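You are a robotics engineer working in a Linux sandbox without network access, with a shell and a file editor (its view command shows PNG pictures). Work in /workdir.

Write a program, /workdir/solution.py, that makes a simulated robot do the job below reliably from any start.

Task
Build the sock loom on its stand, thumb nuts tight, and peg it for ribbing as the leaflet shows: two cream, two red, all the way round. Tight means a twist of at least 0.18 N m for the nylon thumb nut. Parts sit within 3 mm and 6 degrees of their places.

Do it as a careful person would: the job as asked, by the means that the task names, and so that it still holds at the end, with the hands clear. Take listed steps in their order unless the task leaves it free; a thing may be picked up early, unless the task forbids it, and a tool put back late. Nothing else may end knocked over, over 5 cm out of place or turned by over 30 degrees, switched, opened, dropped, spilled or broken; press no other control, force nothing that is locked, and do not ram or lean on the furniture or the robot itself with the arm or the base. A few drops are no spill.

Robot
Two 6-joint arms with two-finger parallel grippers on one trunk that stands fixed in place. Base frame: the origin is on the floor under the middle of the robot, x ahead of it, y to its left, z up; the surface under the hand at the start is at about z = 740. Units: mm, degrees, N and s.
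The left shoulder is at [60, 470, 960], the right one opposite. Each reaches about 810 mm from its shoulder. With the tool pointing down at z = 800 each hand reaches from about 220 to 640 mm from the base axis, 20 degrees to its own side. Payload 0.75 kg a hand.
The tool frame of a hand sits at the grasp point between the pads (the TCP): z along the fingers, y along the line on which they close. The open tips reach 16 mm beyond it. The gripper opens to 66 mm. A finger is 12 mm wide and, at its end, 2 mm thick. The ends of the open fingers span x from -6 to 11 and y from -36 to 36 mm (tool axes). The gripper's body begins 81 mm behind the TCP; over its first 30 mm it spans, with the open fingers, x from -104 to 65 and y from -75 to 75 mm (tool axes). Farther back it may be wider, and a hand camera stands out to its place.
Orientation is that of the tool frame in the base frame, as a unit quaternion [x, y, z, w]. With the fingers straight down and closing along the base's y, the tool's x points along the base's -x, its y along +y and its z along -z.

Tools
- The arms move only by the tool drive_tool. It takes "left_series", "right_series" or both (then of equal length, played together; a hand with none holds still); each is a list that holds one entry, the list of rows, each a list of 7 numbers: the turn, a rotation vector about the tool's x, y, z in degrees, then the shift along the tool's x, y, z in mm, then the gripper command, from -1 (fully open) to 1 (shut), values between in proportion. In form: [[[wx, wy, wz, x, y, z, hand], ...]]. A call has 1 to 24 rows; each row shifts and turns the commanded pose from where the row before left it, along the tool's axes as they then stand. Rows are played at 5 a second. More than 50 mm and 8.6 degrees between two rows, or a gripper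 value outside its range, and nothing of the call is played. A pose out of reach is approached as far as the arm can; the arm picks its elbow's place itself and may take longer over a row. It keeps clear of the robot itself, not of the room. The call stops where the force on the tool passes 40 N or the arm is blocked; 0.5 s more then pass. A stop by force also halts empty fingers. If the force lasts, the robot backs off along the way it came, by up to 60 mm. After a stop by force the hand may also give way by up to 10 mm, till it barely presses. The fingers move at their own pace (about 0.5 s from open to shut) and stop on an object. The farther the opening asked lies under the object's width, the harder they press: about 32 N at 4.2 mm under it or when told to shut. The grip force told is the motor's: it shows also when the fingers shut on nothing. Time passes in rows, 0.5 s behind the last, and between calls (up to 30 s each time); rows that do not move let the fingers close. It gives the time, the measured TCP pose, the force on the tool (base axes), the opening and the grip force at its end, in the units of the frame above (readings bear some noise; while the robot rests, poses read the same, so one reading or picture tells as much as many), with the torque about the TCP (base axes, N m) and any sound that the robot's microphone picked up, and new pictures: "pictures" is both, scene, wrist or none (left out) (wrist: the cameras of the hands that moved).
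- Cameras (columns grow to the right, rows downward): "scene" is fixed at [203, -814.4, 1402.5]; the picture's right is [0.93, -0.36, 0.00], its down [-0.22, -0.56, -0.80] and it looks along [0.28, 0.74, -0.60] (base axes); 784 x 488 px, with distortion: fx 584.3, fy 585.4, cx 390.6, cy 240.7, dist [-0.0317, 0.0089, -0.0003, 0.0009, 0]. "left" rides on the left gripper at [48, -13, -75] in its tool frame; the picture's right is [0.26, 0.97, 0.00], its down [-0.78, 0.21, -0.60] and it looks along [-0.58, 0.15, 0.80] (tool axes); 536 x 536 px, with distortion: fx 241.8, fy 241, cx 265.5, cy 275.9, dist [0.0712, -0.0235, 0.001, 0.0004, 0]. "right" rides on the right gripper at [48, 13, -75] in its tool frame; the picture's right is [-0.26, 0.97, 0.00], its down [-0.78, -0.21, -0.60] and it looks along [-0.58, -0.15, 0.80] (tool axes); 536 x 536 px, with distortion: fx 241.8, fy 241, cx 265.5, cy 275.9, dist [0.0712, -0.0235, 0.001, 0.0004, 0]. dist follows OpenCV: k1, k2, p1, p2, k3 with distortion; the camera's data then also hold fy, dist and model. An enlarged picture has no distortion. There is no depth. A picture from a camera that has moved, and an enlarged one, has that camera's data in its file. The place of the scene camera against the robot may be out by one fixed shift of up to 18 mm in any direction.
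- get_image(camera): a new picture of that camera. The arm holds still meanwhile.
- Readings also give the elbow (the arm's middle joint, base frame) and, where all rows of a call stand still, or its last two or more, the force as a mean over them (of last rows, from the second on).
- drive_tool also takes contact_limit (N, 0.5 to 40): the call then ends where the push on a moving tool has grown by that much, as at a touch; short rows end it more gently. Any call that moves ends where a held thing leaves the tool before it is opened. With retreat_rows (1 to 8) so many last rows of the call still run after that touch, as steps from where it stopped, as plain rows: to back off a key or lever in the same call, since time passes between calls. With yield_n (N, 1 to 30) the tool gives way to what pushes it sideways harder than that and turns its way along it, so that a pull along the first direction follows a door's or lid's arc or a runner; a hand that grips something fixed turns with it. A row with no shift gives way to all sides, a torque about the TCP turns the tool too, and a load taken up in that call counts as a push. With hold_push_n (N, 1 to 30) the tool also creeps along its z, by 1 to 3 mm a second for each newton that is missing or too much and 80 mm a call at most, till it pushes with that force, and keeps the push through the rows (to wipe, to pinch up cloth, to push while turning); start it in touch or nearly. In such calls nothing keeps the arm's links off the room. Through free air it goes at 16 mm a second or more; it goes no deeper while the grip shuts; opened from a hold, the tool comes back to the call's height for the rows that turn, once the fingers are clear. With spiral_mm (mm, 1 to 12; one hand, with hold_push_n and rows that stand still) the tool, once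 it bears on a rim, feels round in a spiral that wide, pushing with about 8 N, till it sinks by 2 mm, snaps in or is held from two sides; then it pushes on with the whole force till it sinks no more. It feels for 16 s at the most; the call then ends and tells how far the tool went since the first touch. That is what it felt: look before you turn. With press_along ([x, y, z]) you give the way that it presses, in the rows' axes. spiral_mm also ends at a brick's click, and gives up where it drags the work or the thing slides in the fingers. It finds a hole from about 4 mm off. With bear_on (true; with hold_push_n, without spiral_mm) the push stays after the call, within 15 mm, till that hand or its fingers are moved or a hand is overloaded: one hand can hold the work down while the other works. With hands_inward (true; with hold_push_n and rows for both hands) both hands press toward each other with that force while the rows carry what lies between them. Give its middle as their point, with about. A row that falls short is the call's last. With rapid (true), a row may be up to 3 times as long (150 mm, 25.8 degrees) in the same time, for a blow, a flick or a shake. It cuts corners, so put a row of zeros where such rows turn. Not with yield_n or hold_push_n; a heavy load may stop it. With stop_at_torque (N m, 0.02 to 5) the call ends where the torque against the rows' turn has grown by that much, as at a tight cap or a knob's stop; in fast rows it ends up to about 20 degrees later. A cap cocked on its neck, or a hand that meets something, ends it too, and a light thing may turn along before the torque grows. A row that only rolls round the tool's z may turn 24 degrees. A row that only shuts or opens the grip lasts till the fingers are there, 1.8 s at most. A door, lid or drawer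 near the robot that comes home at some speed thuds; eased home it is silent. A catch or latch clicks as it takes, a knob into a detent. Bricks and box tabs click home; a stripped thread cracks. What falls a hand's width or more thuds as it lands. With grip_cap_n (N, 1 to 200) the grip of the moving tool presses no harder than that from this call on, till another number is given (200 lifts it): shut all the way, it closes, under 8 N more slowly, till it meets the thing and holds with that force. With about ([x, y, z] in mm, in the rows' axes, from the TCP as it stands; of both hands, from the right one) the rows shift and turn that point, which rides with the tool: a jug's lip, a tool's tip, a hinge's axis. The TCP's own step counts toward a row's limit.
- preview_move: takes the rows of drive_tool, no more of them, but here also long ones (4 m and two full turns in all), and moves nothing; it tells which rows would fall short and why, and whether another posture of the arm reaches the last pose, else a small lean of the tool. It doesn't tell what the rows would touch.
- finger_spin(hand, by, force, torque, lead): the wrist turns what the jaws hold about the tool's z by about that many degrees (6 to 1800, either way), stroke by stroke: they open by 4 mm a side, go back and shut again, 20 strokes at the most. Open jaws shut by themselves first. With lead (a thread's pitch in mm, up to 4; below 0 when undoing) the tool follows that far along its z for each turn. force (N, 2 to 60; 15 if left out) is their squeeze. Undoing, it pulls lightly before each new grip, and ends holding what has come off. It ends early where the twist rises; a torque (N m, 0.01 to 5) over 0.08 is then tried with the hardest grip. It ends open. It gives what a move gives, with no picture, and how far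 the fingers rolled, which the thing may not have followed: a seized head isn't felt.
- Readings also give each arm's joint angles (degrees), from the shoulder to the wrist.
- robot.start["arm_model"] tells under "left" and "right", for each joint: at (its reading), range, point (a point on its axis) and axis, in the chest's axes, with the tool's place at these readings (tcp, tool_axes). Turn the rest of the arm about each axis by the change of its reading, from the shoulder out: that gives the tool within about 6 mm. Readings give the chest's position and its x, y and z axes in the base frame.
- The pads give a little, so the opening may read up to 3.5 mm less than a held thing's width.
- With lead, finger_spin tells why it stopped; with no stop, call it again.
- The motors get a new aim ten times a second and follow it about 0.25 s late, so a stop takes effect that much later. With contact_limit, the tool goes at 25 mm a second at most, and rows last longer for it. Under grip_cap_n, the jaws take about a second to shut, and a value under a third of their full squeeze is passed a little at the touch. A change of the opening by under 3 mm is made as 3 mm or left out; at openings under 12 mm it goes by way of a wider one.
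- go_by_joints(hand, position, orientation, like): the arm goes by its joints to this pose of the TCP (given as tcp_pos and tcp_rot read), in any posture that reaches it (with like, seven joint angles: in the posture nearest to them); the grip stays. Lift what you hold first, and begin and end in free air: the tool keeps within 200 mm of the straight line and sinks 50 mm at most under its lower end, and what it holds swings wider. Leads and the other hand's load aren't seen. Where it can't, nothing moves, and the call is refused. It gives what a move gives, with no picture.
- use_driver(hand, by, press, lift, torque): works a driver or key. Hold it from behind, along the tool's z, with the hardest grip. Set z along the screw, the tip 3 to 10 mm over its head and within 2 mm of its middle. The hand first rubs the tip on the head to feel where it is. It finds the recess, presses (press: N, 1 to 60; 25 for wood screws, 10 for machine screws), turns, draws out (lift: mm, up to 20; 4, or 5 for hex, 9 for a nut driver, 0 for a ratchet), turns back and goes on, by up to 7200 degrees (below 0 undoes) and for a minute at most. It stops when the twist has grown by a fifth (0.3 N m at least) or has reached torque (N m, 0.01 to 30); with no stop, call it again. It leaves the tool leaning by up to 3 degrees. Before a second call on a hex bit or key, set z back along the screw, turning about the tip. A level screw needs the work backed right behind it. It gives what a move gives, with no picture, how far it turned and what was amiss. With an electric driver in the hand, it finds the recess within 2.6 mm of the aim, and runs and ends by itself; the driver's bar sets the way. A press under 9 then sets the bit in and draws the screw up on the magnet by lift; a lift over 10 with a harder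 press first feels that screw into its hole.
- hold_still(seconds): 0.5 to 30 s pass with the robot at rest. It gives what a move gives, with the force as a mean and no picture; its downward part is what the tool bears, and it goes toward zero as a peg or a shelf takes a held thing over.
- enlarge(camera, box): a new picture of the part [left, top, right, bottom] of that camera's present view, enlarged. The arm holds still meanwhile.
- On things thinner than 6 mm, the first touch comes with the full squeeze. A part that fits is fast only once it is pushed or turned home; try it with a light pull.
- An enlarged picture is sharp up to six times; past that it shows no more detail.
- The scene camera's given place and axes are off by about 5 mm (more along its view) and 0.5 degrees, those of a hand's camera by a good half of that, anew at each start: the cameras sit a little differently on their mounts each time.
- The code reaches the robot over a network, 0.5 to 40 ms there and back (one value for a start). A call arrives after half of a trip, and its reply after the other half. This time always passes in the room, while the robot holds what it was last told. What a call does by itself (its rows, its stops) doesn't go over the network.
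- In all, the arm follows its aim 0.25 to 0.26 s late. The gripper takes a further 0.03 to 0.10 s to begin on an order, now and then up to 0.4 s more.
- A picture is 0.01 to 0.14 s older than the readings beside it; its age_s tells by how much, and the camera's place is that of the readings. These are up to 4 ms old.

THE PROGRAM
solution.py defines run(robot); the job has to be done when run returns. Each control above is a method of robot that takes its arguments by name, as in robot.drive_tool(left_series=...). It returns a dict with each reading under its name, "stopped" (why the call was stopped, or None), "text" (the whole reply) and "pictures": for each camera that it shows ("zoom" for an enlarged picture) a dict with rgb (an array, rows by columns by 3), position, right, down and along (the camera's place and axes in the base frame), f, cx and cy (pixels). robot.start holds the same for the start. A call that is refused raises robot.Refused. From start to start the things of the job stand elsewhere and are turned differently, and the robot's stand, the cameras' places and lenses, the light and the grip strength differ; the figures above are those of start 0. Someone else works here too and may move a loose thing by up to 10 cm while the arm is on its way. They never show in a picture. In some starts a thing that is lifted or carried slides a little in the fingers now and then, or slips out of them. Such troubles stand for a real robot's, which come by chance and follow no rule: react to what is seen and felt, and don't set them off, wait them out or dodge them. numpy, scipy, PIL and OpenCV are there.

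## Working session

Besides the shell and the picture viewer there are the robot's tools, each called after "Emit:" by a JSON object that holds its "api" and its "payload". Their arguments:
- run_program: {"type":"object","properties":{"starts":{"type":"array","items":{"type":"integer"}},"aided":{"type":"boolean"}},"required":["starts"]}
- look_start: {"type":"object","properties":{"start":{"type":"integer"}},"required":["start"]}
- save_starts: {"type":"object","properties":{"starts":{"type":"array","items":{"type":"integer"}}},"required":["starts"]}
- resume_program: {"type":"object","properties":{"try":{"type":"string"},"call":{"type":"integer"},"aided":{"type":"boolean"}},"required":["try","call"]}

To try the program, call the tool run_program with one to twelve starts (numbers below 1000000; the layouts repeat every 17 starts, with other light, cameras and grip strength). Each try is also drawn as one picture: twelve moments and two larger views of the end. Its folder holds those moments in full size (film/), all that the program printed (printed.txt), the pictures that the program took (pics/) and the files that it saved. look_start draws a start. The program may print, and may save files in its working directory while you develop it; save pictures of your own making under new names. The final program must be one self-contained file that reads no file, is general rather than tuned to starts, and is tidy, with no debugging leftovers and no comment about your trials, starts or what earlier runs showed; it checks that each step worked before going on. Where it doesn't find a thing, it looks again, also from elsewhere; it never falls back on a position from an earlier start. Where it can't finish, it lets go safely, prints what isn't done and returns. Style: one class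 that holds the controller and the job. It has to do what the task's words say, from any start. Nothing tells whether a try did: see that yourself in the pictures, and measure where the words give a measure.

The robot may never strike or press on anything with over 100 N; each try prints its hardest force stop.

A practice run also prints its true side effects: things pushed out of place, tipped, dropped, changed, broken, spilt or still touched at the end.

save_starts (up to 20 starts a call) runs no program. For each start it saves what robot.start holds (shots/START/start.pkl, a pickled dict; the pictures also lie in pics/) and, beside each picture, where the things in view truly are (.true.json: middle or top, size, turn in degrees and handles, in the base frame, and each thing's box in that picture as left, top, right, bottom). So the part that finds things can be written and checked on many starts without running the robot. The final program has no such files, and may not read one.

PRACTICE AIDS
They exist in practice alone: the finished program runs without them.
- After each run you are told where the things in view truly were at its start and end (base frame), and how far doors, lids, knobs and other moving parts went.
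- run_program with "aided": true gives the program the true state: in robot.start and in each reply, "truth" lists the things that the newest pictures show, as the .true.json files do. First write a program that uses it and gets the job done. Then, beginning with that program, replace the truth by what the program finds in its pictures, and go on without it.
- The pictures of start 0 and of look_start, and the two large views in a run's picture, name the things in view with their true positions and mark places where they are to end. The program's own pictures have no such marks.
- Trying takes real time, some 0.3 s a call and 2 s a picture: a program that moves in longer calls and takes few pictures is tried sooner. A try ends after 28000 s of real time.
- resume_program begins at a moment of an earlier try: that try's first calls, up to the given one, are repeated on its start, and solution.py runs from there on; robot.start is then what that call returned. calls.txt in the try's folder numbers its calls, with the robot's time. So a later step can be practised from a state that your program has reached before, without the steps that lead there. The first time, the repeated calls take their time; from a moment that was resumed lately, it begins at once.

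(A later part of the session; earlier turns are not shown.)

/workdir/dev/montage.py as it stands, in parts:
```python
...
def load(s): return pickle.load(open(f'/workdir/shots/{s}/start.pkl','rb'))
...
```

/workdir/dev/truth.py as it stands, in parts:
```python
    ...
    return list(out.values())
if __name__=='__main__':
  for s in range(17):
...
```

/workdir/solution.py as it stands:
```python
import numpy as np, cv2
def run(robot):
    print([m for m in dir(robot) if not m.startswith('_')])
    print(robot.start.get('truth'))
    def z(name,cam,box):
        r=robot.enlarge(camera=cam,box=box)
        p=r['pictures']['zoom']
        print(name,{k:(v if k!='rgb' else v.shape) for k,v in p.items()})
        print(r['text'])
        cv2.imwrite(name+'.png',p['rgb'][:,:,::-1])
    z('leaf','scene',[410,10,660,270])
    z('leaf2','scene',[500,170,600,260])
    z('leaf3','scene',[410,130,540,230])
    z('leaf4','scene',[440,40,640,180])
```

```bash
cd /workdir; cat > dev/explib.py <<'E'
import numpy as np, cv2, pickle, time
from scipy.spatial.transform import Rotation as Rot
np.set_printoptions(precision=2,suppress=True,linewidth=160)
DOWN=np.array([[-1.,0,0],[0,1,0],[0,0,-1]])
def Rz(a): return Rot.from_euler('z',a,degrees=True).as_matrix()
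def Ry(a): return Rot.from_euler('y',a,degrees=True).as_matrix()
def Rx(a): return Rot.from_euler('x',a,degrees=True).as_matrix()
def rv(R): return Rot.from_matrix(R).as_rotvec(degrees=True)
class X:
    def __init__(s,robot):
        s.r=robot; s.last=dict(robot.start); s.log=[]; s.grip={'left':-1,'right':-1}
        s.cmd={h:s.pose(h) for h in('left','right')}
    def pose(s,h):
        return np.array(s.last[h+'_tcp_pos'],float),Rot.from_quat(s.last[h+'_tcp_rot']).as_matrix()
    def call(s,name,tag='',**k):
        t=time.time()
        r=getattr(s.r,name)(**k)
        for a,b in r.items():
            if a!='pictures': s.last[a]=b
        s.log.append(dict(name=name,tag=tag,args=k,res=r,state={a:b for a,b in s.last.items() if a not in('pictures','text')},cmd=dict(s.cmd),real=time.time()-t))
        return r
    def rows(s,h,p1,R1,step=30,rstep=8,g=None):
        p0,R0=s.cmd[h]
        w=rv(R0.T@R1); n=int(max(1,np.ceil(np.linalg.norm(p1-p0)/step),np.ceil(np.linalg.norm(w)/rstep)))
        out=[];R=R0
        if g is not None: s.grip[h]=g
        for i in range(n):
            out.append([*map(float,w/n),*map(float,R.T@(p1-p0)/n),float(s.grip[h])])
            R=R@Rot.from_rotvec(w/n,degrees=True).as_matrix()
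        return out
    def goto(s,h,p,R,tag='',step=30,g=None,pictures='none',**k):
        p=np.array(p,float)
        rows=s.rows(h,p,R,step,g=g)
        s.cmd[h]=(p,R)
        for i in range(0,len(rows),24):
            r=s.call('drive_tool',tag,**{h+'_series':[rows[i:i+24]]},pictures=pictures if i+24>=len(rows) else 'none',**k)
        q,Q=s.pose(h)
        print(tag,h,'cmd',p,'err',q-p,'rot',rv(Q@R.T),'F',s.last[h+'_wrist_force'],'w',s.last[h+'_width'],r['stopped'] or '','t',s.last['time'])
        return r
    def rel(s,h,d,**k):
        return s.goto(h,s.cmd[h][0]+np.array(d,float),s.cmd[h][1],**k)
    def pic(s,cam,tag=''): return s.call('get_image',tag,camera=cam)
    def zoom(s,cam,box,tag=''): return s.call('enlarge',tag,camera=cam,box=[int(b) for b in box])
    def save(s,name='log.pkl'): pickle.dump(dict(start=s.r.start,log=s.log),open(name,'wb'))
E
cat > dev/e1.py <<'E'
def run(robot):
    x=X(robot)
    h='right'
    for i in range(3): x.rel(h,[0,0,0],tag='zero')
    r=x.goto(h,[400,-100,950],DOWN,tag='a',pictures='wrist'); print(r['text']); print(r.keys())
    for i in range(2): x.rel(h,[0,0,0],tag='zero')
    r=x.call('hold_still',seconds=2); print(r['text'])
    for d in ([1,0,0],[-1,0,0],[0,1,0],[0,-1,0],[0,0,-1],[0,0,1]):
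        for i in range(8): x.rel(h,d,tag='step%s'%d)
    x.goto('left',[350,300,1000],DOWN,tag='away')
    for p in ([450,0,900],[400,0,860],[450,-60,860],[450,60,860]):
        x.goto(h,p,DOWN,tag='stand',pictures='wrist')
        x.zoom(h,[134,60,402,328],'stand')
    x.goto(h,[450,0,900],DOWN@Ry(-30),tag='tilt',pictures='both')
    x.goto(h,[450,0,900],DOWN@Ry(30),tag='tilt',pictures='both')
    x.goto(h,[450,0,900],Rz(60)@DOWN,tag='yaw',pictures='both')
    x.goto(h,[450,0,900],Rz(-60)@DOWN,tag='yaw',pictures='both')
    x.goto(h,[450,0,900],DOWN,tag='g',g=0,pictures='wrist')
    x.goto(h,[450,0,900],DOWN,tag='g',g=1,pictures='wrist')
    x.save()
    print([ (l['name'],round(l['real'],2)) for l in x.log])
E
cat dev/explib.py dev/e1.py > solution.py
```

```text
(no output)
```

Emit:
{"api": "run_program", "payload": {"starts": [6], "aided": true}}

```text
start 6: the program ran to its end; ended at 63 s after 70 calls; force stops 0; side effects: none; picture: runs/004_start6/film.png
truly, at the start (base frame, mm): loom cross bar middle [450.0, 210.0, 768.0], turned -90.0 degrees; loom cross bar middle [293.0, 237.0, 768.0], turned 178.0 degrees; loom rail middle [515.0, -255.0, 759.0], turned -90.0 degrees; loom rail middle [575.0, -255.0, 759.0], turned -90.0 degrees; knit peg middle [428.0, -372.0, 775.0], turned -8.0 degrees; knit peg middle [460.0, -194.0, 775.0], turned 34.0 degrees; purl peg middle [424.0, -138.0, 775.0], turned 5.0 degrees; purl peg middle [475.0, -353.0, 775.0], turned -113.0 degrees; knit peg middle [507.0, -410.0, 775.0], turned -176.0 degrees; knit peg middle [481.0, -240.0, 775.0], turned 63.0 degrees; purl peg middle [617.0, -158.0, 775.0], turned 47.0 degrees; purl peg middle [628.0, -306.0, 775.0], turned -99.0 degrees;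 knit peg middle [439.0, -421.0, 775.0], turned 66.0 degrees; knit peg middle [367.0, -196.0, 775.0], turned -98.0 degrees; purl peg middle [461.0, -151.0, 775.0], turned 75.0 degrees; purl peg middle [374.0, -439.0, 766.0], turned 52.0 degrees
truly, at the end (base frame, mm): loom cross bar middle [450.0, 210.0, 768.0], turned -90.0 degrees; loom cross bar middle [293.0, 237.0, 768.0], turned 178.0 degrees; loom rail middle [515.0, -255.0, 759.0], turned -90.0 degrees; loom rail middle [575.0, -255.0, 759.0], turned -90.0 degrees; knit peg middle [428.0, -372.0, 775.0], turned -8.0 degrees; knit peg middle [460.0, -194.0, 775.0], turned 34.0 degrees; purl peg middle [424.0, -138.0, 775.0], turned 5.0 degrees; purl peg middle [475.0, -353.0, 775.0], turned -113.0 degrees; knit peg middle [507.0, -410.0, 775.0], turned -176.0 degrees; knit peg middle [481.0, -240.0, 775.0], turned 63.0 degrees; purl peg middle [617.0, -158.0, 775.0], turned 47.0 degrees; purl peg middle [628.0, -306.0, 775.0], turned -99.0 degrees; knit peg middle [439.0, -421.0, 775.0], turned 66.0 degrees; knit peg middle [367.0, -196.0, 775.0], turned -98.0 degrees; purl peg middle [461.0, -151.0, 775.0], turned 75.0 degrees; purl peg middle [374.0, -439.0, 766.0], turned 52.0 degrees
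 0.8   0.34] F [9.9, 13.6, -2.1] w 66.0  t 48.0
stand right cmd [450. -60. 860.] err [-11.1 -25.4   1.7] rot [-1.15  0.46 -0.34] F [11.5, 11.2, -1.8] w 66.0  t 49.1
stand right cmd [450.  60. 860.] err [-11.2 -73.4  10.9] rot [-0.69  0.11  0.34] F [-2.1, -3.2, 1.1] w 66.0  t 50.4
tilt right cmd [450.   0. 900.] err [-11.4 -74.3   0.5] rot [-1.19  1.04 -0.44] F [8.2, 10.0, -1.4] w 66.0  t 51.9
tilt right cmd [450.   0. 900.] err [-14.6 -73.    6.6] rot [ -0.92 -13.32   0.13] F [-3.4, -2.9, -0.9] w 66.0  t 53.9
yaw right cmd [450.   0. 900.] err [-10.7 -74.7   1.9] rot [ -0.93 -12.87  -0.88] F [10.5, 11.7, -0.3] w 66.0  t 56.2
yaw right cmd [450.   0. 900.] err [-13.  -74.9   1.6] rot [ -1.04 -13.06   0.37] F [4.5, 6.0, -0.9] w 66.0  t 59.8
g right cmd [450.   0. 900.] err [-13.6 -75.2   1.8] rot [ -0.92 -12.97  -0.46] F [4.1, 3.5, -2.2] w 33.0  t 61.9
g right cmd [450.   0. 900.] err [-12.3 -74.3   2.3] rot [ -0.69 -13.33  -0.34] F [9.0, 10.3, -1.1] w 0.0  t 62.9
[('drive_tool', 1.02), ('drive_tool', 0.82), ('drive_tool', 0.79), ('drive_tool', 3.3), ('drive_tool', 0.79), ('drive_tool', 0.87), ('hold_still', 3.5), ('drive_tool', 0.87), ('drive_tool', 0.81), ('drive_tool', 0.79), ('drive_tool', 0.86), ('drive_tool', 1.63), ('drive_tool', 0.84), ('drive_tool', 0.99), ('drive_tool', 0.72), ('drive_tool', 0.74), ('drive_tool', 0.86), ('drive_tool', 0.82), ('drive_tool', 1.57), ('drive_tool', 0.83), ('drive_tool', 0.78), ('drive_tool', 0.78), ('drive_tool', 0.82), ('drive_tool', 0.82), ('drive_tool', 0.77), ('drive_tool', 1.71), ('drive_tool', 0.78), ('drive_tool', 0.72), ('drive_tool', 0.7), ('drive_tool', 0.66), ('drive_tool', 0.68), ('drive_tool', 0.73), ('drive_tool', 1.57), ('drive_tool', 0.76), ('drive_tool', 0.78), ('drive_tool', 0.88), ('drive_tool', 0.78), ('drive_tool',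 0.78), ('drive_tool', 0.86), ('drive_tool', 1.5), ('drive_tool', 0.82), ('drive_tool', 0.76), ('drive_tool', 0.77), ('drive_tool', 0.79), ('drive_tool', 0.85), ('drive_tool', 0.73), ('drive_tool', 1.59), ('drive_tool', 0.78), ('drive_tool', 0.93), ('drive_tool', 0.89), ('drive_tool', 0.76), ('drive_tool', 0.84), ('drive_tool', 0.96), ('drive_tool', 1.63), ('drive_tool', 0.72), ('drive_tool', 2.24), ('drive_tool', 2.65), ('enlarge', 1.02), ('drive_tool', 2.42), ('enlarge', 1.07), ('drive_tool', 2.17), ('enlarge', 0.77), ('drive_tool', 2.45), ('enlarge', 0.69), ('drive_tool', 3.1), ('drive_tool', 3.55), ('drive_tool', 3.71), ('drive_tool', 4.7), ('drive_tool', 2.91), ('drive_tool', 1.72)]
```

```bash
cd /workdir; cat runs/004*/printed.txt | cut -c1-400
```

```text
zero right cmd [ 368.3 -255.9 1024.5] err [-0.1  0.   0. ] rot [0. 0. 0.] F [-0.4, 0.8, -0.7] w 66.0  t 0.8
zero right cmd [ 368.3 -255.9 1024.5] err [-0.1  0.   0. ] rot [0. 0. 0.] F [-0.9, -0.2, 0.3] w 66.0  t 1.5
zero right cmd [ 368.3 -255.9 1024.5] err [-0.1  0.   0. ] rot [0. 0. 0.] F [0.2, 0.3, -1.0] w 66.0  t 2.2
a right cmd [ 400. -100.  950.] err [-0.6 -2.8  0.9] rot [-0.57  0.23  0.34] F [-8.5, -8.9, -2.7] w 66.0  t 4.0
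time: 4.0
left_tcp_pos: [341.9, 85.1, 992.4]
left_tcp_rot: [0.001, 1.0, 0.011, -0.007]
left_wrist_force: [-1.0, 0.9, -1.1]
left_torque: [-0.01, 0.07, 0.01]
left_width: 66.0
left_grip_force: 0.1
left_joint angles: [53.8, 25.5, 0.0, 67.0, 0.0, 89.0, 53.6]
left_elbow: [167.8, 322.2, 1205.2]
right_tcp_pos: [399.4, -102.8, 950.9]
right_tcp_rot: [-0.003, 1.0, -0.005, -0.002]
right_wrist_force: [-8.5, -8.9, -2.7]
right_torque: [0.09, -0.01, 0.09]
right_width: 66.0
right_grip_force: 0.0
right_joint angles: [47.4, 30.7, 0.0, 66.5, -0.3, 83.5, 47.0]
right_elbow: [197.9, -320.0, 1188.0]
right joints allow a turn about the tool's z of: [120.0, -220.0]
chest position: [-0.1, -0.1, 959.9]
chest axes: [[1.0, 0.0, 0.0], [0.0, 1.0, 0.0], [0.0, 0.0, 1.0]]
dict_keys(['stopped', 'text', 'time', 'left_tcp_pos', 'left_tcp_rot', 'left_wrist_force', 'left_torque', 'left_width', 'left_grip_force', 'left_joint angles', 'left_elbow', 'right_tcp_pos', 'right_tcp_rot', 'right_wrist_force', 'right_torque', 'right_width', 'right_grip_force', 'right_joint angles', 'right_elbow', "right joints allow a turn about the tool's z of", 'chest position', 'chest axes', '
zero right cmd [ 400. -100.  950.] err [ 0.  -2.6  0.8] rot [-0.57  0.11  0.34] F [-8.6, -9.9, -2.3] w 66.0  t 4.7
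zero right cmd [ 400. -100.  950.] err [ 0.  -2.6  0.9] rot [-0.57  0.11  0.34] F [-7.4, -9.4, -3.2] w 66.0  t 5.4
time: 8.0
left_tcp_pos: [342.0, 85.0, 992.6]
left_tcp_rot: [0.001, 1.0, 0.011, -0.007]
left_wrist_force: [-0.8, 0.8, 0.2]
left_mean force: [-0.54, 1.12, -0.35]
left_torque: [0.01, 0.02, 0.0]
left_width: 66.0
left_grip_force: 0.2
left_joint angles: [53.8, 25.5, 0.0, 67.0, 0.0, 89.0, 53.6]
left_elbow: [167.8, 322.2, 1205.2]
right_tcp_pos: [400.2, -102.3, 951.0]
right_tcp_rot: [-0.003, 1.0, -0.005, -0.001]
right_wrist_force: [-7.8, -8.4, -2.2]
right_mean force: [-7.5, -8.7, -1.96]
right_torque: [0.1, -0.01, 0.11]
right_width: 66.0
right_grip_force: 0.0
right_joint angles: [47.4, 30.8, 0.0, 66.1, -0.3, 83.5, 47.1]
right_elbow: [199.0, -319.1, 1186.9]
chest position: [-0.1, -0.1, 959.9]
chest axes: [[1.0, 0.0, 0.0], [0.0, 1.0, 0.0], [0.0, 0.0, 1.0]]
step[1, 0, 0] right cmd [ 401. -100.  950.] err [-0.7 -2.2  1.1] rot [-0.46  0.    0.34] F [-6.4, -6.6, -0.9] w 66.0  t 8.7
step[1, 0, 0] right cmd [ 402. -100.  950.] err [-1.1 -1.3  0.4] rot [-0.57  0.11  0.34] F [-9.0, -9.8, -3.0] w 66.0  t 9.4
step[1, 0, 0] right cmd [ 403. -100.  950.] err [-1.3 -0.5  0.8] rot [-0.57  0.11  0.34] F [-9.9, -9.7, -2.2] w 66.0  t 10.1
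step[1, 0, 0] right cmd [ 404. -100.  950.] err [-2.6 -0.5  0.1] rot [-0.69  0.11  0.34] F [-9.1, -9.7, -2.0] w 66.0  t 10.8
step[1, 0, 0] right cmd [ 405. -100.  950.] err [-3.1  0.   0.3] rot [-0.57  0.11  0.34] F [-8.7, -9.1, -2.3] w 66.0  t 11.6
step[1, 0, 0] right cmd [ 406. -100.  950.] err [-2.9  0.7 -0.5] rot [-0.57  0.11  0.23] F [-9.0, -8.8, -2.6] w 66.0  t 12.3
step[1, 0, 0] right cmd [ 407. -100.  950.] err [-2.4  0.1 -0.3] rot [-0.57  0.11  0.11] F [-9.5, -9.3, -2.2] w 66.0  t 13.2
step[1, 0, 0] right cmd [ 408. -100.  950.] err [-3.2  0.7  0.3] rot [-0.57  0.11  0.11] F [-9.9, -9.4, -3.1] w 66.0  t 14.0
step[-1, 0, 0] right cmd [ 407. -100.  950.] err [-2.1  0.7  0.3] rot [-0.57  0.11  0.11] F [-6.3, -6.2, -0.9] w 66.0  t 14.7
step[-1, 0, 0] right cmd [ 406. -100.  950.] err [-0.7  0.9  0.3] rot [-0.46  0.    0.11] F [1.1, 0.8, 1.2] w 66.0  t 15.5
step[-1, 0, 0] right cmd [ 405. -100.  950.] err [0.7 1.5 0. ] rot [-0.34 -0.11  0.11] F [4.4, 5.2, 2.6] w 66.0  t 16.2
step[-1, 0, 0] right cmd [ 404. -100.  950.] err [ 1.5  1.2 -0.9] rot [-0.34 -0.11  0.11] F [5.6, 5.2, 3.3] w 66.0  t 17.0
step[-1, 0, 0] right cmd [ 403. -100.  950.] err [ 1.4  0.1 -4.8] rot [-0.69  0.11  0.11] F [5.8, 7.1, 1.0] w 66.0  t 17.8
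step[-1, 0, 0] right cmd [ 402. -100.  950.] err [ 2.4  0.1 -4.7] rot [-0.69  0.11  0.11] F [5.7, 5.6, 0.2] w 66.0  t 18.5
step[-1, 0, 0] right cmd [ 401. -100.  950.] err [ 2.6 -0.9 -6.3] rot [-0.8   0.34  0.11] F [9.4, 8.6, 1.4] w 66.0  t 19.2
step[-1, 0, 0] right cmd [ 400. -100.  950.] err [ 3.3 -1.1 -6.7] rot [-0.92  0.34  0.11] F [8.7, 9.5, 1.6] w 66.0  t 20.0
step[0, 1, 0] right cmd [400. -99. 950.] err [ 3.2 -2.  -6.7] rot [-0.92  0.34  0.11] F [6.3, 6.3, 1.0] w 66.0  t 20.7
step[0, 1, 0] right cmd [400. -98. 950.] err [ 2.8 -2.6 -6.6] rot [-0.92  0.34  0.11] F [1.7, 0.9, -2.7] w 66.0  t 21.4
step[0, 1, 0] right cmd [400. -97. 950.] err [ 1.3 -3.1 -6.6] rot [-1.03  0.34  0.11] F [-3.4, -3.8, -2.5] w 66.0  t 22.2
step[0, 1, 0] right cmd [400. -96. 950.] err [ 1.5 -3.4 -5.3] rot [-0.92  0.34  0.11] F [-3.6, -6.2, -3.7] w 66.0  t 22.9
step[0, 1, 0] right cmd [400. -95. 950.] err [ 1.7 -3.7 -3.8] rot [-0.8   0.34  0.11] F [-4.9, -7.5, -3.5] w 66.0  t 23.6
step[0, 1, 0] right cmd [400. -94. 950.] err [ 0.8 -3.9 -3.6] rot [-0.8   0.34  0.11] F [-7.2, -6.9, -2.0] w 66.0  t 24.3
step[0, 1, 0] right cmd [400. -93. 950.] err [ 1.4 -3.7 -1.7] rot [-0.57  0.11  0.11] F [-7.5, -9.5, -3.2] w 66.0  t 25.1
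step[0, 1, 0] right cmd [400. -92. 950.] err [ 0.7 -3.3 -0.2] rot [-0.46  0.    0.11] F [-9.1, -9.9, -3.1] w 66.0  t 25.8
step[0, -1, 0] right cmd [400. -93. 950.] err [ 0.7 -2.3 -0.2] rot [-0.46  0.    0.11] F [-4.0, -5.7, -1.1] w 66.0  t 26.5
step[0, -1, 0] right cmd [400. -94. 950.] err [ 0.9 -1.1 -0.2] rot [-0.34 -0.11  0.11] F [0.4, 0.8, 2.1] w 66.0  t 27.2
step[0, -1, 0] right cmd [400. -95. 950.] err [ 1.   0.1 -0.3] rot [-0.34 -0.11  0.11] F [1.5, 2.2, 1.5] w 66.0  t 28.0
step[0, -1, 0] right cmd [400. -96. 950.] err [ 1.1  1.3 -0.9] rot [-0.34 -0.11  0.11] F [5.0, 6.0, 2.9] w 66.0  t 28.7
step[0, -1, 0] right cmd [400. -97. 950.] err [ 0.2  1.5 -2.5] rot [-0.57  0.    0.11] F [4.8, 6.4, 1.8] w 66.0  t 29.4
step[0, -1, 0] right cmd [400. -98. 950.] err [ 0.   2.  -3.9] rot [-0.57  0.11  0.11] F [6.6, 8.7, 1.2] w 66.0  t 30.1
step[0, -1, 0] right cmd [400. -99. 950.] err [-0.3  2.8 -4.9] rot [-0.69  0.23  0.11] F [7.7, 9.3, 1.6] w 66.0  t 30.9
step[0, -1, 0] right cmd [ 400. -100.  950.] err [-0.4  3.6 -5. ] rot [-0.69  0.23  0.11] F [7.6, 9.8, 0.6] w 66.0  t 31.6
step[0, 0, -1] right cmd [ 400. -100.  949.] err [-0.9  2.8 -5.7] rot [-0.8   0.23  0.11] F [8.0, 9.6, 0.7] w 66.0  t 32.3
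step[0, 0, -1] right cmd [ 400. -100.  948.] err [-1.   2.5 -6.9] rot [-0.8   0.23  0.11] F [7.6, 10.2, 1.9] w 66.0  t 33.0
step[0, 0, -1] right cmd [ 400. -100.  947.] err [-0.7  2.7 -5.9] rot [-0.8   0.23  0.11] F [7.5, 9.1, 0.8] w 66.0  t 33.8
step[0, 0, -1] right cmd [ 400. -100.  946.] err [-0.7  2.7 -4.9] rot [-0.8   0.23  0.11] F [7.3, 9.2, 0.9] w 66.0  t 34.5
step[0, 0, -1] right cmd [ 400. -100.  945.] err [-0.5  2.8 -4.2] rot [-0.69  0.11  0.11] F [7.1, 8.9, 1.1] w 66.0  t 35.2
step[0, 0, -1] right cmd [ 400. -100.  944.] err [-0.7  2.6 -4.6] rot [-0.69  0.23  0.11] F [8.0, 9.4, 1.3] w 66.0  t 36.0
step[0, 0, -1] right cmd [ 400. -100.  943.] err [-0.3  1.9 -4.7] rot [-0.69  0.23  0.11] F [4.6, 6.3, 0.7] w 66.0  t 36.8
step[0, 0, -1] right cmd [ 400. -100.  942.] err [ 0.   2.2 -3.9] rot [-0.57  0.11  0.11] F [6.6, 7.6, 1.0] w 66.0  t 37.5
step[0, 0, 1] right cmd [ 400. -100.  943.] err [ 0.   2.1 -4.9] rot [-0.57  0.11  0.11] F [2.8, 4.5, 0.2] w 66.0  t 38.2
step[0, 0, 1] right cmd [ 400. -100.  944.] err [-0.3  1.7 -5.8] rot [-0.69  0.23  0.11] F [2.5, 4.6, -0.2] w 66.0  t 39.0
step[0, 0, 1] right cmd [ 400. -100.  945.] err [-0.9  0.9 -6.8] rot [-0.92  0.34  0.11] F [1.4, 2.7, -1.4] w 66.0  t 39.7
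step[0, 0, 1] right cmd [ 400. -100.  946.] err [-1.   0.7 -7.7] rot [-0.92  0.46  0.11] F [1.0, 2.6, -1.8] w 66.0  t 40.4
step[0, 0, 1] right cmd [ 400. -100.  947.] err [-1.7  0.  -8.2] rot [-1.15  0.46  0.  ] F [-1.8, -2.3, -3.7] w 66.0  t 41.1
step[0, 0, 1] right cmd [ 400. -100.  948.] err [-1.8 -0.2 -9. ] rot [-1.15  0.57  0.  ] F [0.1, 0.6, -3.7] w 66.0  t 41.9
step[0, 0, 1] right cmd [ 400. -100.  949.] err [-1.7 -0.2 -9.8] rot [-1.15  0.57  0.  ] F [0.0, 0.2, -2.4] w 66.0  t 42.6
step[0, 0, 1] right cmd [ 400. -100.  950.] err [-1.8 -0.5 -9.9] rot [-1.26  0.69  0.  ] F [-2.1, -2.0, -4.2] w 66.0  t 43.3
away left cmd [ 350.  300. 1000.] err [ 1.6 -1.7 -1.9] rot [-0.57  0.34 -0.11] F [6.2, -4.4, 1.8] w 66.0  t 45.4
stand right cmd [450.   0. 900.] err [-11.5 -26.5   8. ] rot [-1.03  0.46  0.23] F [-5.5, -7.4, 0.8] w 66.0  t 46.8
stand right cmd [400.   0. 860.] err [-12.1 -27.6  -2.2] rot [-1.72  0.8   0.34] F [9.9, 13.6, -2.1] w 66.0  t 48.0
stand right cmd [450. -60. 860.] err [-11.1 -25.4   1.7] rot [-1.15  0.46 -0.34] F [11.5, 11.2, -1.8] w 66.0  t 49.1
stand right cmd [450.  60. 860.] err [-11.2 -73.4  10.9] rot [-0.69  0.11  0.34] F [-2.1, -3.2, 1.1] w 66.0  t 50.4
tilt right cmd [450.   0. 900.] err [-11.4 -74.3   0.5] rot [-1.19  1.04 -0.44] F [8.2, 10.0, -1.4] w 66.0  t 51.9
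tilt right cmd [450.   0. 900.] err [-14.6 -73.    6.6] rot [ -0.92 -13.32   0.13] F [-3.4, -2.9, -0.9] w 66.0  t 53.9
yaw right cmd [450.   0. 900.] err [-10.7 -74.7   1.9] rot [ -0.93 -12.87  -0.88] F [10.5, 11.7, -0.3] w 66.0  t 56.2
yaw right cmd [450.   0. 900.] err [-13.  -74.9   1.6] rot [ -1.04 -13.06   0.37] F [4.5, 6.0, -0.9] w 66.0  t 59.8
g right cmd [450.   0. 900.] err [-13.6 -75.2   1.8] rot [ -0.92 -12.97  -0.46] F [4.1, 3.5, -2.2] w 33.0  t 61.9
g right cmd [450.   0. 900.] err [-12.3 -74.3   2.3] rot [ -0.69 -13.33  -0.34] F [9.0, 10.3, -1.1] w 0.0  t 62.9
[('drive_tool', 1.02), ('drive_tool', 0.82), ('drive_tool', 0.79), ('drive_tool', 3.3), ('drive_tool', 0.79), ('drive_tool', 0.87), ('hold_still', 3.5), ('drive_tool', 0.87), ('drive_tool', 0.81), ('drive_tool', 0.79), ('drive_tool', 0.86), ('drive_tool', 1.63), ('drive_tool', 0.84), ('drive_tool', 0.99), ('drive_tool', 0.72), ('drive_tool', 0.74), ('drive_tool', 0.86), ('drive_tool', 0.82), ('dri
```

```bash
cd /workdir; ls runs/004_start6/pics | grep png | tr '\n' ' '; cat > dev/mont.py <<'E'
import cv2,numpy as np,sys
def mont(ims,cols,out='/workdir/out/a.png',scale=1.0,labels=None):
    ims=[cv2.imread(i) if isinstance(i,str) else i for i in ims]
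    ims=[cv2.resize(i,None,fx=scale,fy=scale,interpolation=cv2.INTER_AREA) if scale!=1 else i for i in ims]
    H=max(i.shape[0] for i in ims);W=max(i.shape[1] for i in ims)
    rows=(len(ims)+cols-1)//cols
    M=np.zeros((H*rows,W*cols,3),np.uint8)
    for k,i in enumerate(ims):
        if i.ndim==2: i=cv2.cvtColor(i,cv2.COLOR_GRAY2BGR)
        i=i.copy()
        if labels: cv2.putText(i,str(labels[k]),(4,16),0,0.55,(0,255,255),2)
        M[k//cols*H:k//cols*H+i.shape[0],k%cols*W:k%cols*W+i.shape[1]]=i
    cv2.imwrite(out,M)
if __name__=='__main__':
    mont(sys.argv[3:],int(sys.argv[1]),scale=float(sys.argv[2]),labels=[a.split('/')[-1][:-4] for a in sys.argv[3:]])
E
cd runs/004_start6/pics; python3 /workdir/dev/mont.py 3 1 002_right.png 003_zoom.png 004_right.png 005_zoom.png $(ls *right.png | tail -2)
```

```text
000_left.png 000_right.png 000_scene.png 004_right.png 065_right.png 066_zoom.png 067_right.png 069_zoom.png 070_right.png 071_zoom.png 072_right.png 073_zoom.png 074_right.png 074_scene.png 075_right.png 075_scene.png 076_right.png 076_scene.png 077_right.png 077_scene.png 078_right.png 079_right.png [ WARN:0@0.014] global loadsave.cpp:275 findDecoder imread_('002_right.png'): can't open/read file: check file path/integrity
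[ WARN:0@0.014] global loadsave.cpp:275 findDecoder imread_('003_zoom.png'): can't open/read file: check file path/integrity
[ WARN:0@0.027] global loadsave.cpp:275 findDecoder imread_('005_zoom.png'): can't open/read file: check file path/integrity
Traceback (most recent call last):
  File "/workdir/dev/mont.py", line 15, in <module>
    mont(sys.argv[3:],int(sys.argv[1]),scale=float(sys.argv[2]),labels=[a.split('/')[-1][:-4] for a in sys.argv[3:]])
    ~~~~^^^^^^^^^^^^^^^^^^^^^^^^^^^^^^^^^^^^^^^^^^^^^^^^^^^^^^^^^^^^^^^^^^^^^^^^^^^^^^^^^^^^^^^^^^^^^^^^^^^^^^^^^^^^^
  File "/workdir/dev/mont.py", line 5, in mont
    H=max(i.shape[0] for i in ims);W=max(i.shape[1] for i in ims)
  File "/workdir/dev/mont.py", line 5, in <genexpr>
    H=max(i.shape[0] for i in ims);W=max(i.shape[1] for i in ims)
          ^^^^^^^
AttributeError: 'NoneType' object has no attribute 'shape'
```

View /workdir/out/a.png

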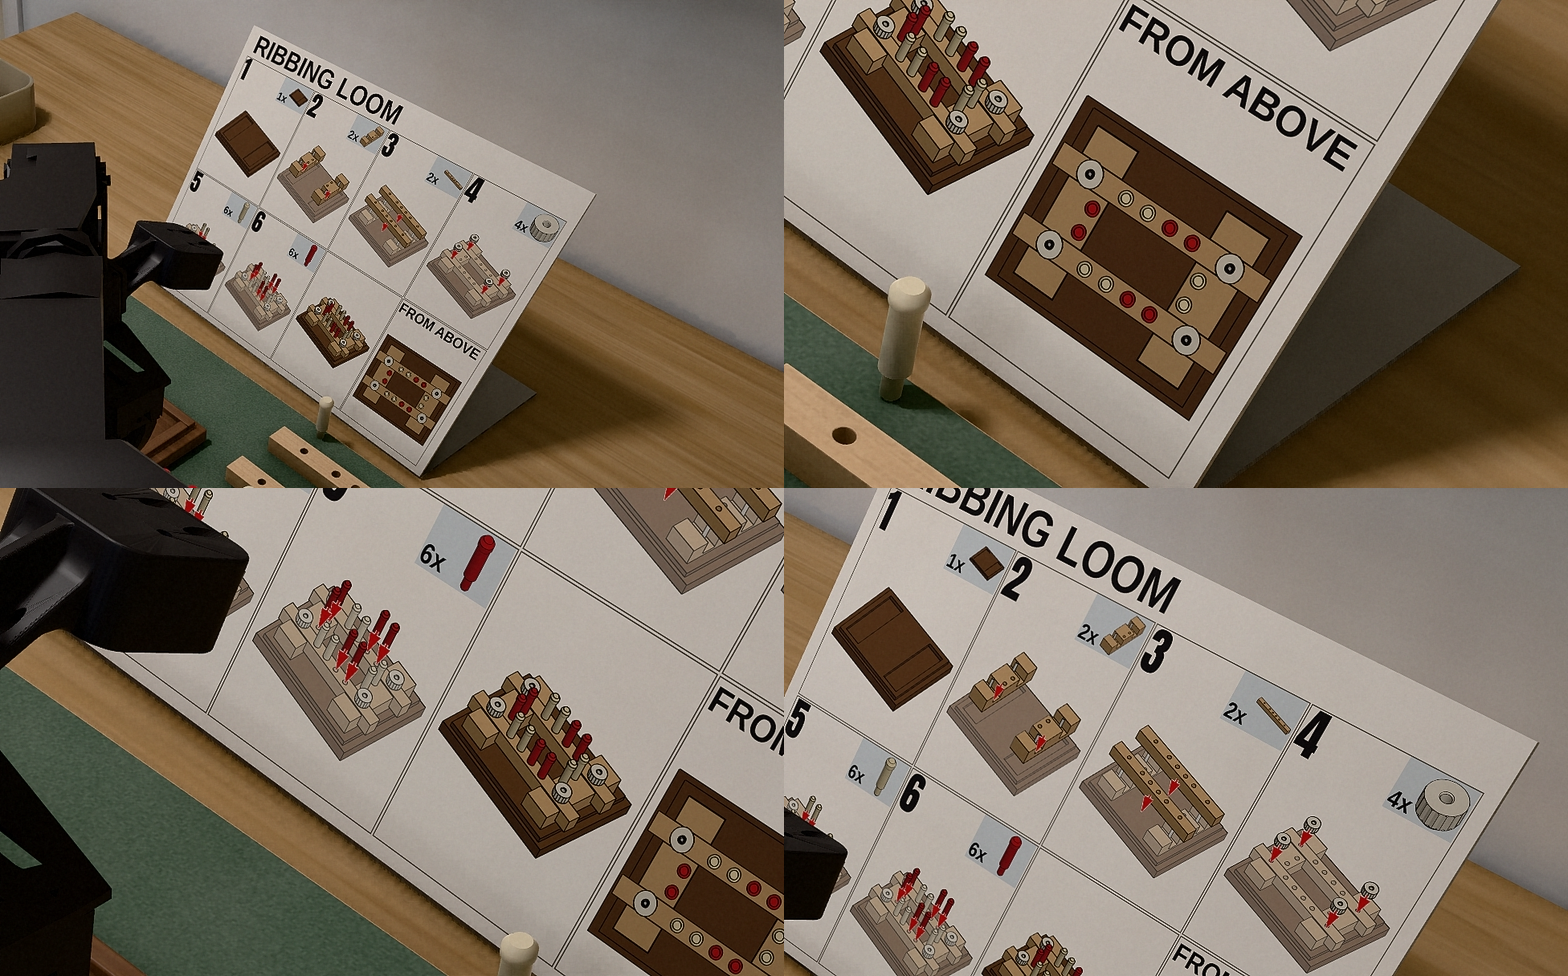

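```bash
cd /workdir/runs/004_start6/pics; python3 /workdir/dev/mont.py 3 0.9 067_right.png 069_zoom.png 074_right.png 076_right.png 078_right.png 079_right.png
```

```text
(no output)
```

View /workdir/out/a.png

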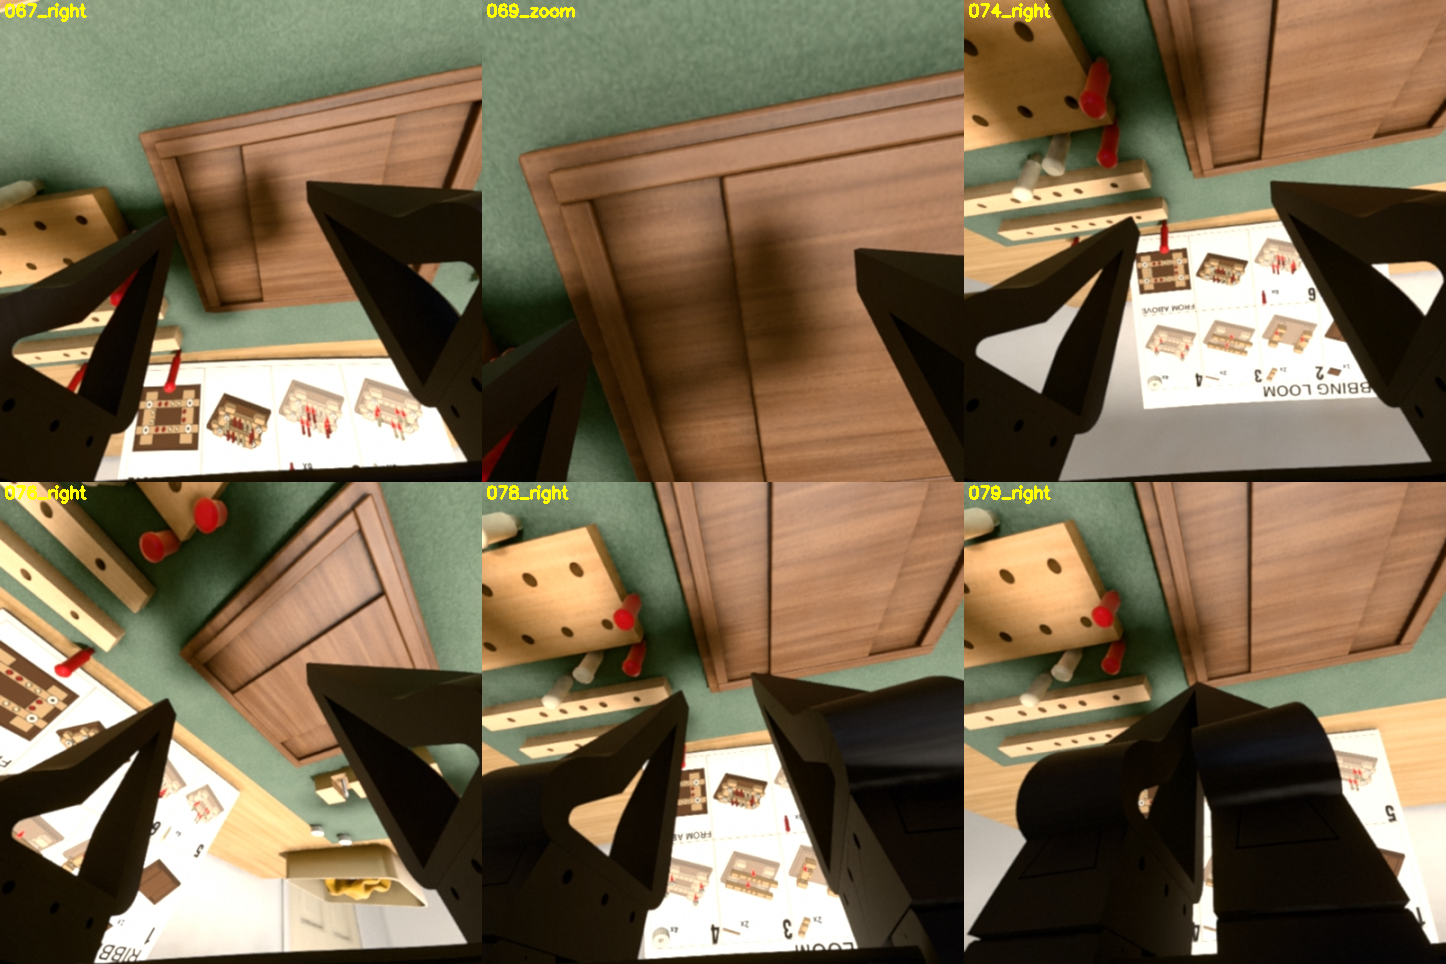

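```bash
cd /workdir; cat > dev/kin.py <<'E'
SHOULDER={'left':np.array([60.,470.,960.]),'right':np.array([60.,-470.,960.])}
SIDE={'left':-1.,'right':1.}
KP=np.array([300.,60.,300.,200.,0.,0.,0.])
def fk(h,q,P=KP,frames=False):
    s=SIDE[h]; p=SHOULDER[h].copy()
    R=Rz(s*q[0]); ax=[np.array([0,0,s])];pt=[p.copy()]
    ax.append(R[:,1].copy());pt.append(p.copy())
    R=R@Ry(q[1]); p=p+R@np.array([P[1],0,P[0]]); el=p.copy()
    ax.append(R[:,1].copy());pt.append(p.copy())
    R=R@Ry(q[2]+P[4]); p=p+R[:,0]*P[2]
    ax.append(s*R[:,0]);pt.append(p.copy())
    R=R@Rx(s*q[3]); ax.append(R[:,1].copy());pt.append(p.copy())
    R=R@Ry(q[4]+P[5]); ax.append(s*R[:,0]);pt.append(p.copy())
    R=R@Rx(s*q[5]); p=p+R[:,0]*P[3]
    R=R@np.array([[0,0,1.],[0,1,0],[-1,0,0]])
    if frames: return p,R,el,np.array(ax),np.array(pt)
    return p,R
E
cat > dev/a1.py <<'E'
exec(open('/workdir/dev/explib.py').read()); exec(open('/workdir/dev/kin.py').read())
from scipy.optimize import least_squares
L=pickle.load(open('/workdir/runs/004_start6/log.pkl','rb'))['log']
D=[]
for l in L[::3]+L[-14:]:
    for h in ('left','right'): D.append((h,l['state']))
for s in range(17):
    st=pickle.load(open(f'/workdir/shots/{s}/start.pkl','rb'))
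    for h in ('left','right'): D.append((h,st))
def res(x):
    out=[]
    for h,st in D:
        q=np.array(st[h+'_joint angles'])[[0,1,3,4,5,6]]
        q=q+np.array([0,x[7],0,0,0,0])
        p,R,el,_,_=fk(h,q,x[:7],True)
        out.append(np.r_[p-st[h+'_tcp_pos'],el-st[h+'_elbow'],5*rv(R@Rot.from_quat(st[h+'_tcp_rot']).as_matrix().T)])
    return np.array(out)
x0=np.r_[KP,0]; x0[4]=-90+11.3
f=least_squares(lambda x:np.r_[res(x).ravel(),1e-3*(x-x0)],x0); print(f.x, res(f.x).std(0))
E
python3 dev/a1.py
```

```text
[300.63  57.12 299.94 199.97 -90.47  -0.     0.     0.46] [0.26 0.26 0.3  0.25 0.34 0.32 0.31 0.25 0.33]
```

```bash
cd /workdir; cat >> dev/a1.py <<'E'
for x in ([300,60,300,200,-90,0,0,0],[300,59.55,300,200,-90,0,0,0],[300,59.55,300,199.9,-90,0,0,0]):
    r=res(np.array(x,float)); print(r.mean(0), r.std(0))
E
python3 dev/a1.py; cat > dev/a2.py <<'E'
exec(open('/workdir/dev/explib.py').read())
from scipy import ndimage as ni
for s in range(17):
    st=pickle.load(open(f'/workdir/shots/{s}/start.pkl','rb')); p=st['pictures']['scene']
    xs=np.arange(200,800,1.5); ys=np.arange(650,-650,-1.5)
    Xg,Yg=np.meshgrid(xs[::-1],ys,indexing='ij')
    P=np.stack([Xg,Yg,np.full_like(Xg,755)],-1)-p['position']
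    c=P@np.array([p['right'],p['down'],p['along']]).T
    u,v=c[...,0]/c[...,2],c[...,1]/c[...,2]; r2=u*u+v*v; k=1+p['dist'][0]*r2+p['dist'][1]*r2*r2
    im=cv2.remap(p['rgb'][:,:,::-1],(p['f']*u*k+p['cx']).astype('f4'),(p['fy']*v*k+p['cy']).astype('f4'),cv2.INTER_CUBIC)
    for x in range(200,800,100): cv2.line(im,(0,int((798.5-x)/1.5)),(2000,int((798.5-x)/1.5)),(255,255,0) if x==400 else (200,200,200),1)
    for y in range(-600,601,100): cv2.line(im,(int((650-y)/1.5),0),(int((650-y)/1.5),1000),(255,255,0) if y==0 else (200,200,200),1)
    for sy in (470,-470): cv2.circle(im,(int((650-sy)/1.5),int((798.5-60)/1.5)),int(598/1.5),(0,0,255),1)
    cv2.imwrite(f'/workdir/out/top{s}.png',im)
E
python3 dev/a2.py; cd out; python3 ../dev/mont.py 2 0.85 top0.png top2.png top4.png top8.png top13.png top16.png
```

```text
[300.63  57.12 299.94 199.97 -90.47  -0.     0.     0.46] [0.26 0.26 0.3  0.25 0.34 0.32 0.31 0.25 0.33]
[ 0.16 -0.03 -0.4   0.22 -0.08 -0.33 -0.04  0.17 -0.01] [0.29 0.41 0.31 0.27 0.47 0.3  0.3  0.25 0.33]
[-0.12 -0.01 -0.24 -0.05 -0.05 -0.17 -0.04  0.17 -0.01] [0.26 0.24 0.29 0.26 0.34 0.32 0.3  0.25 0.33]
[-0.12 -0.01 -0.14 -0.05 -0.05 -0.17 -0.04  0.17 -0.01] [0.26 0.24 0.29 0.26 0.34 0.32 0.3  0.25 0.33]
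```

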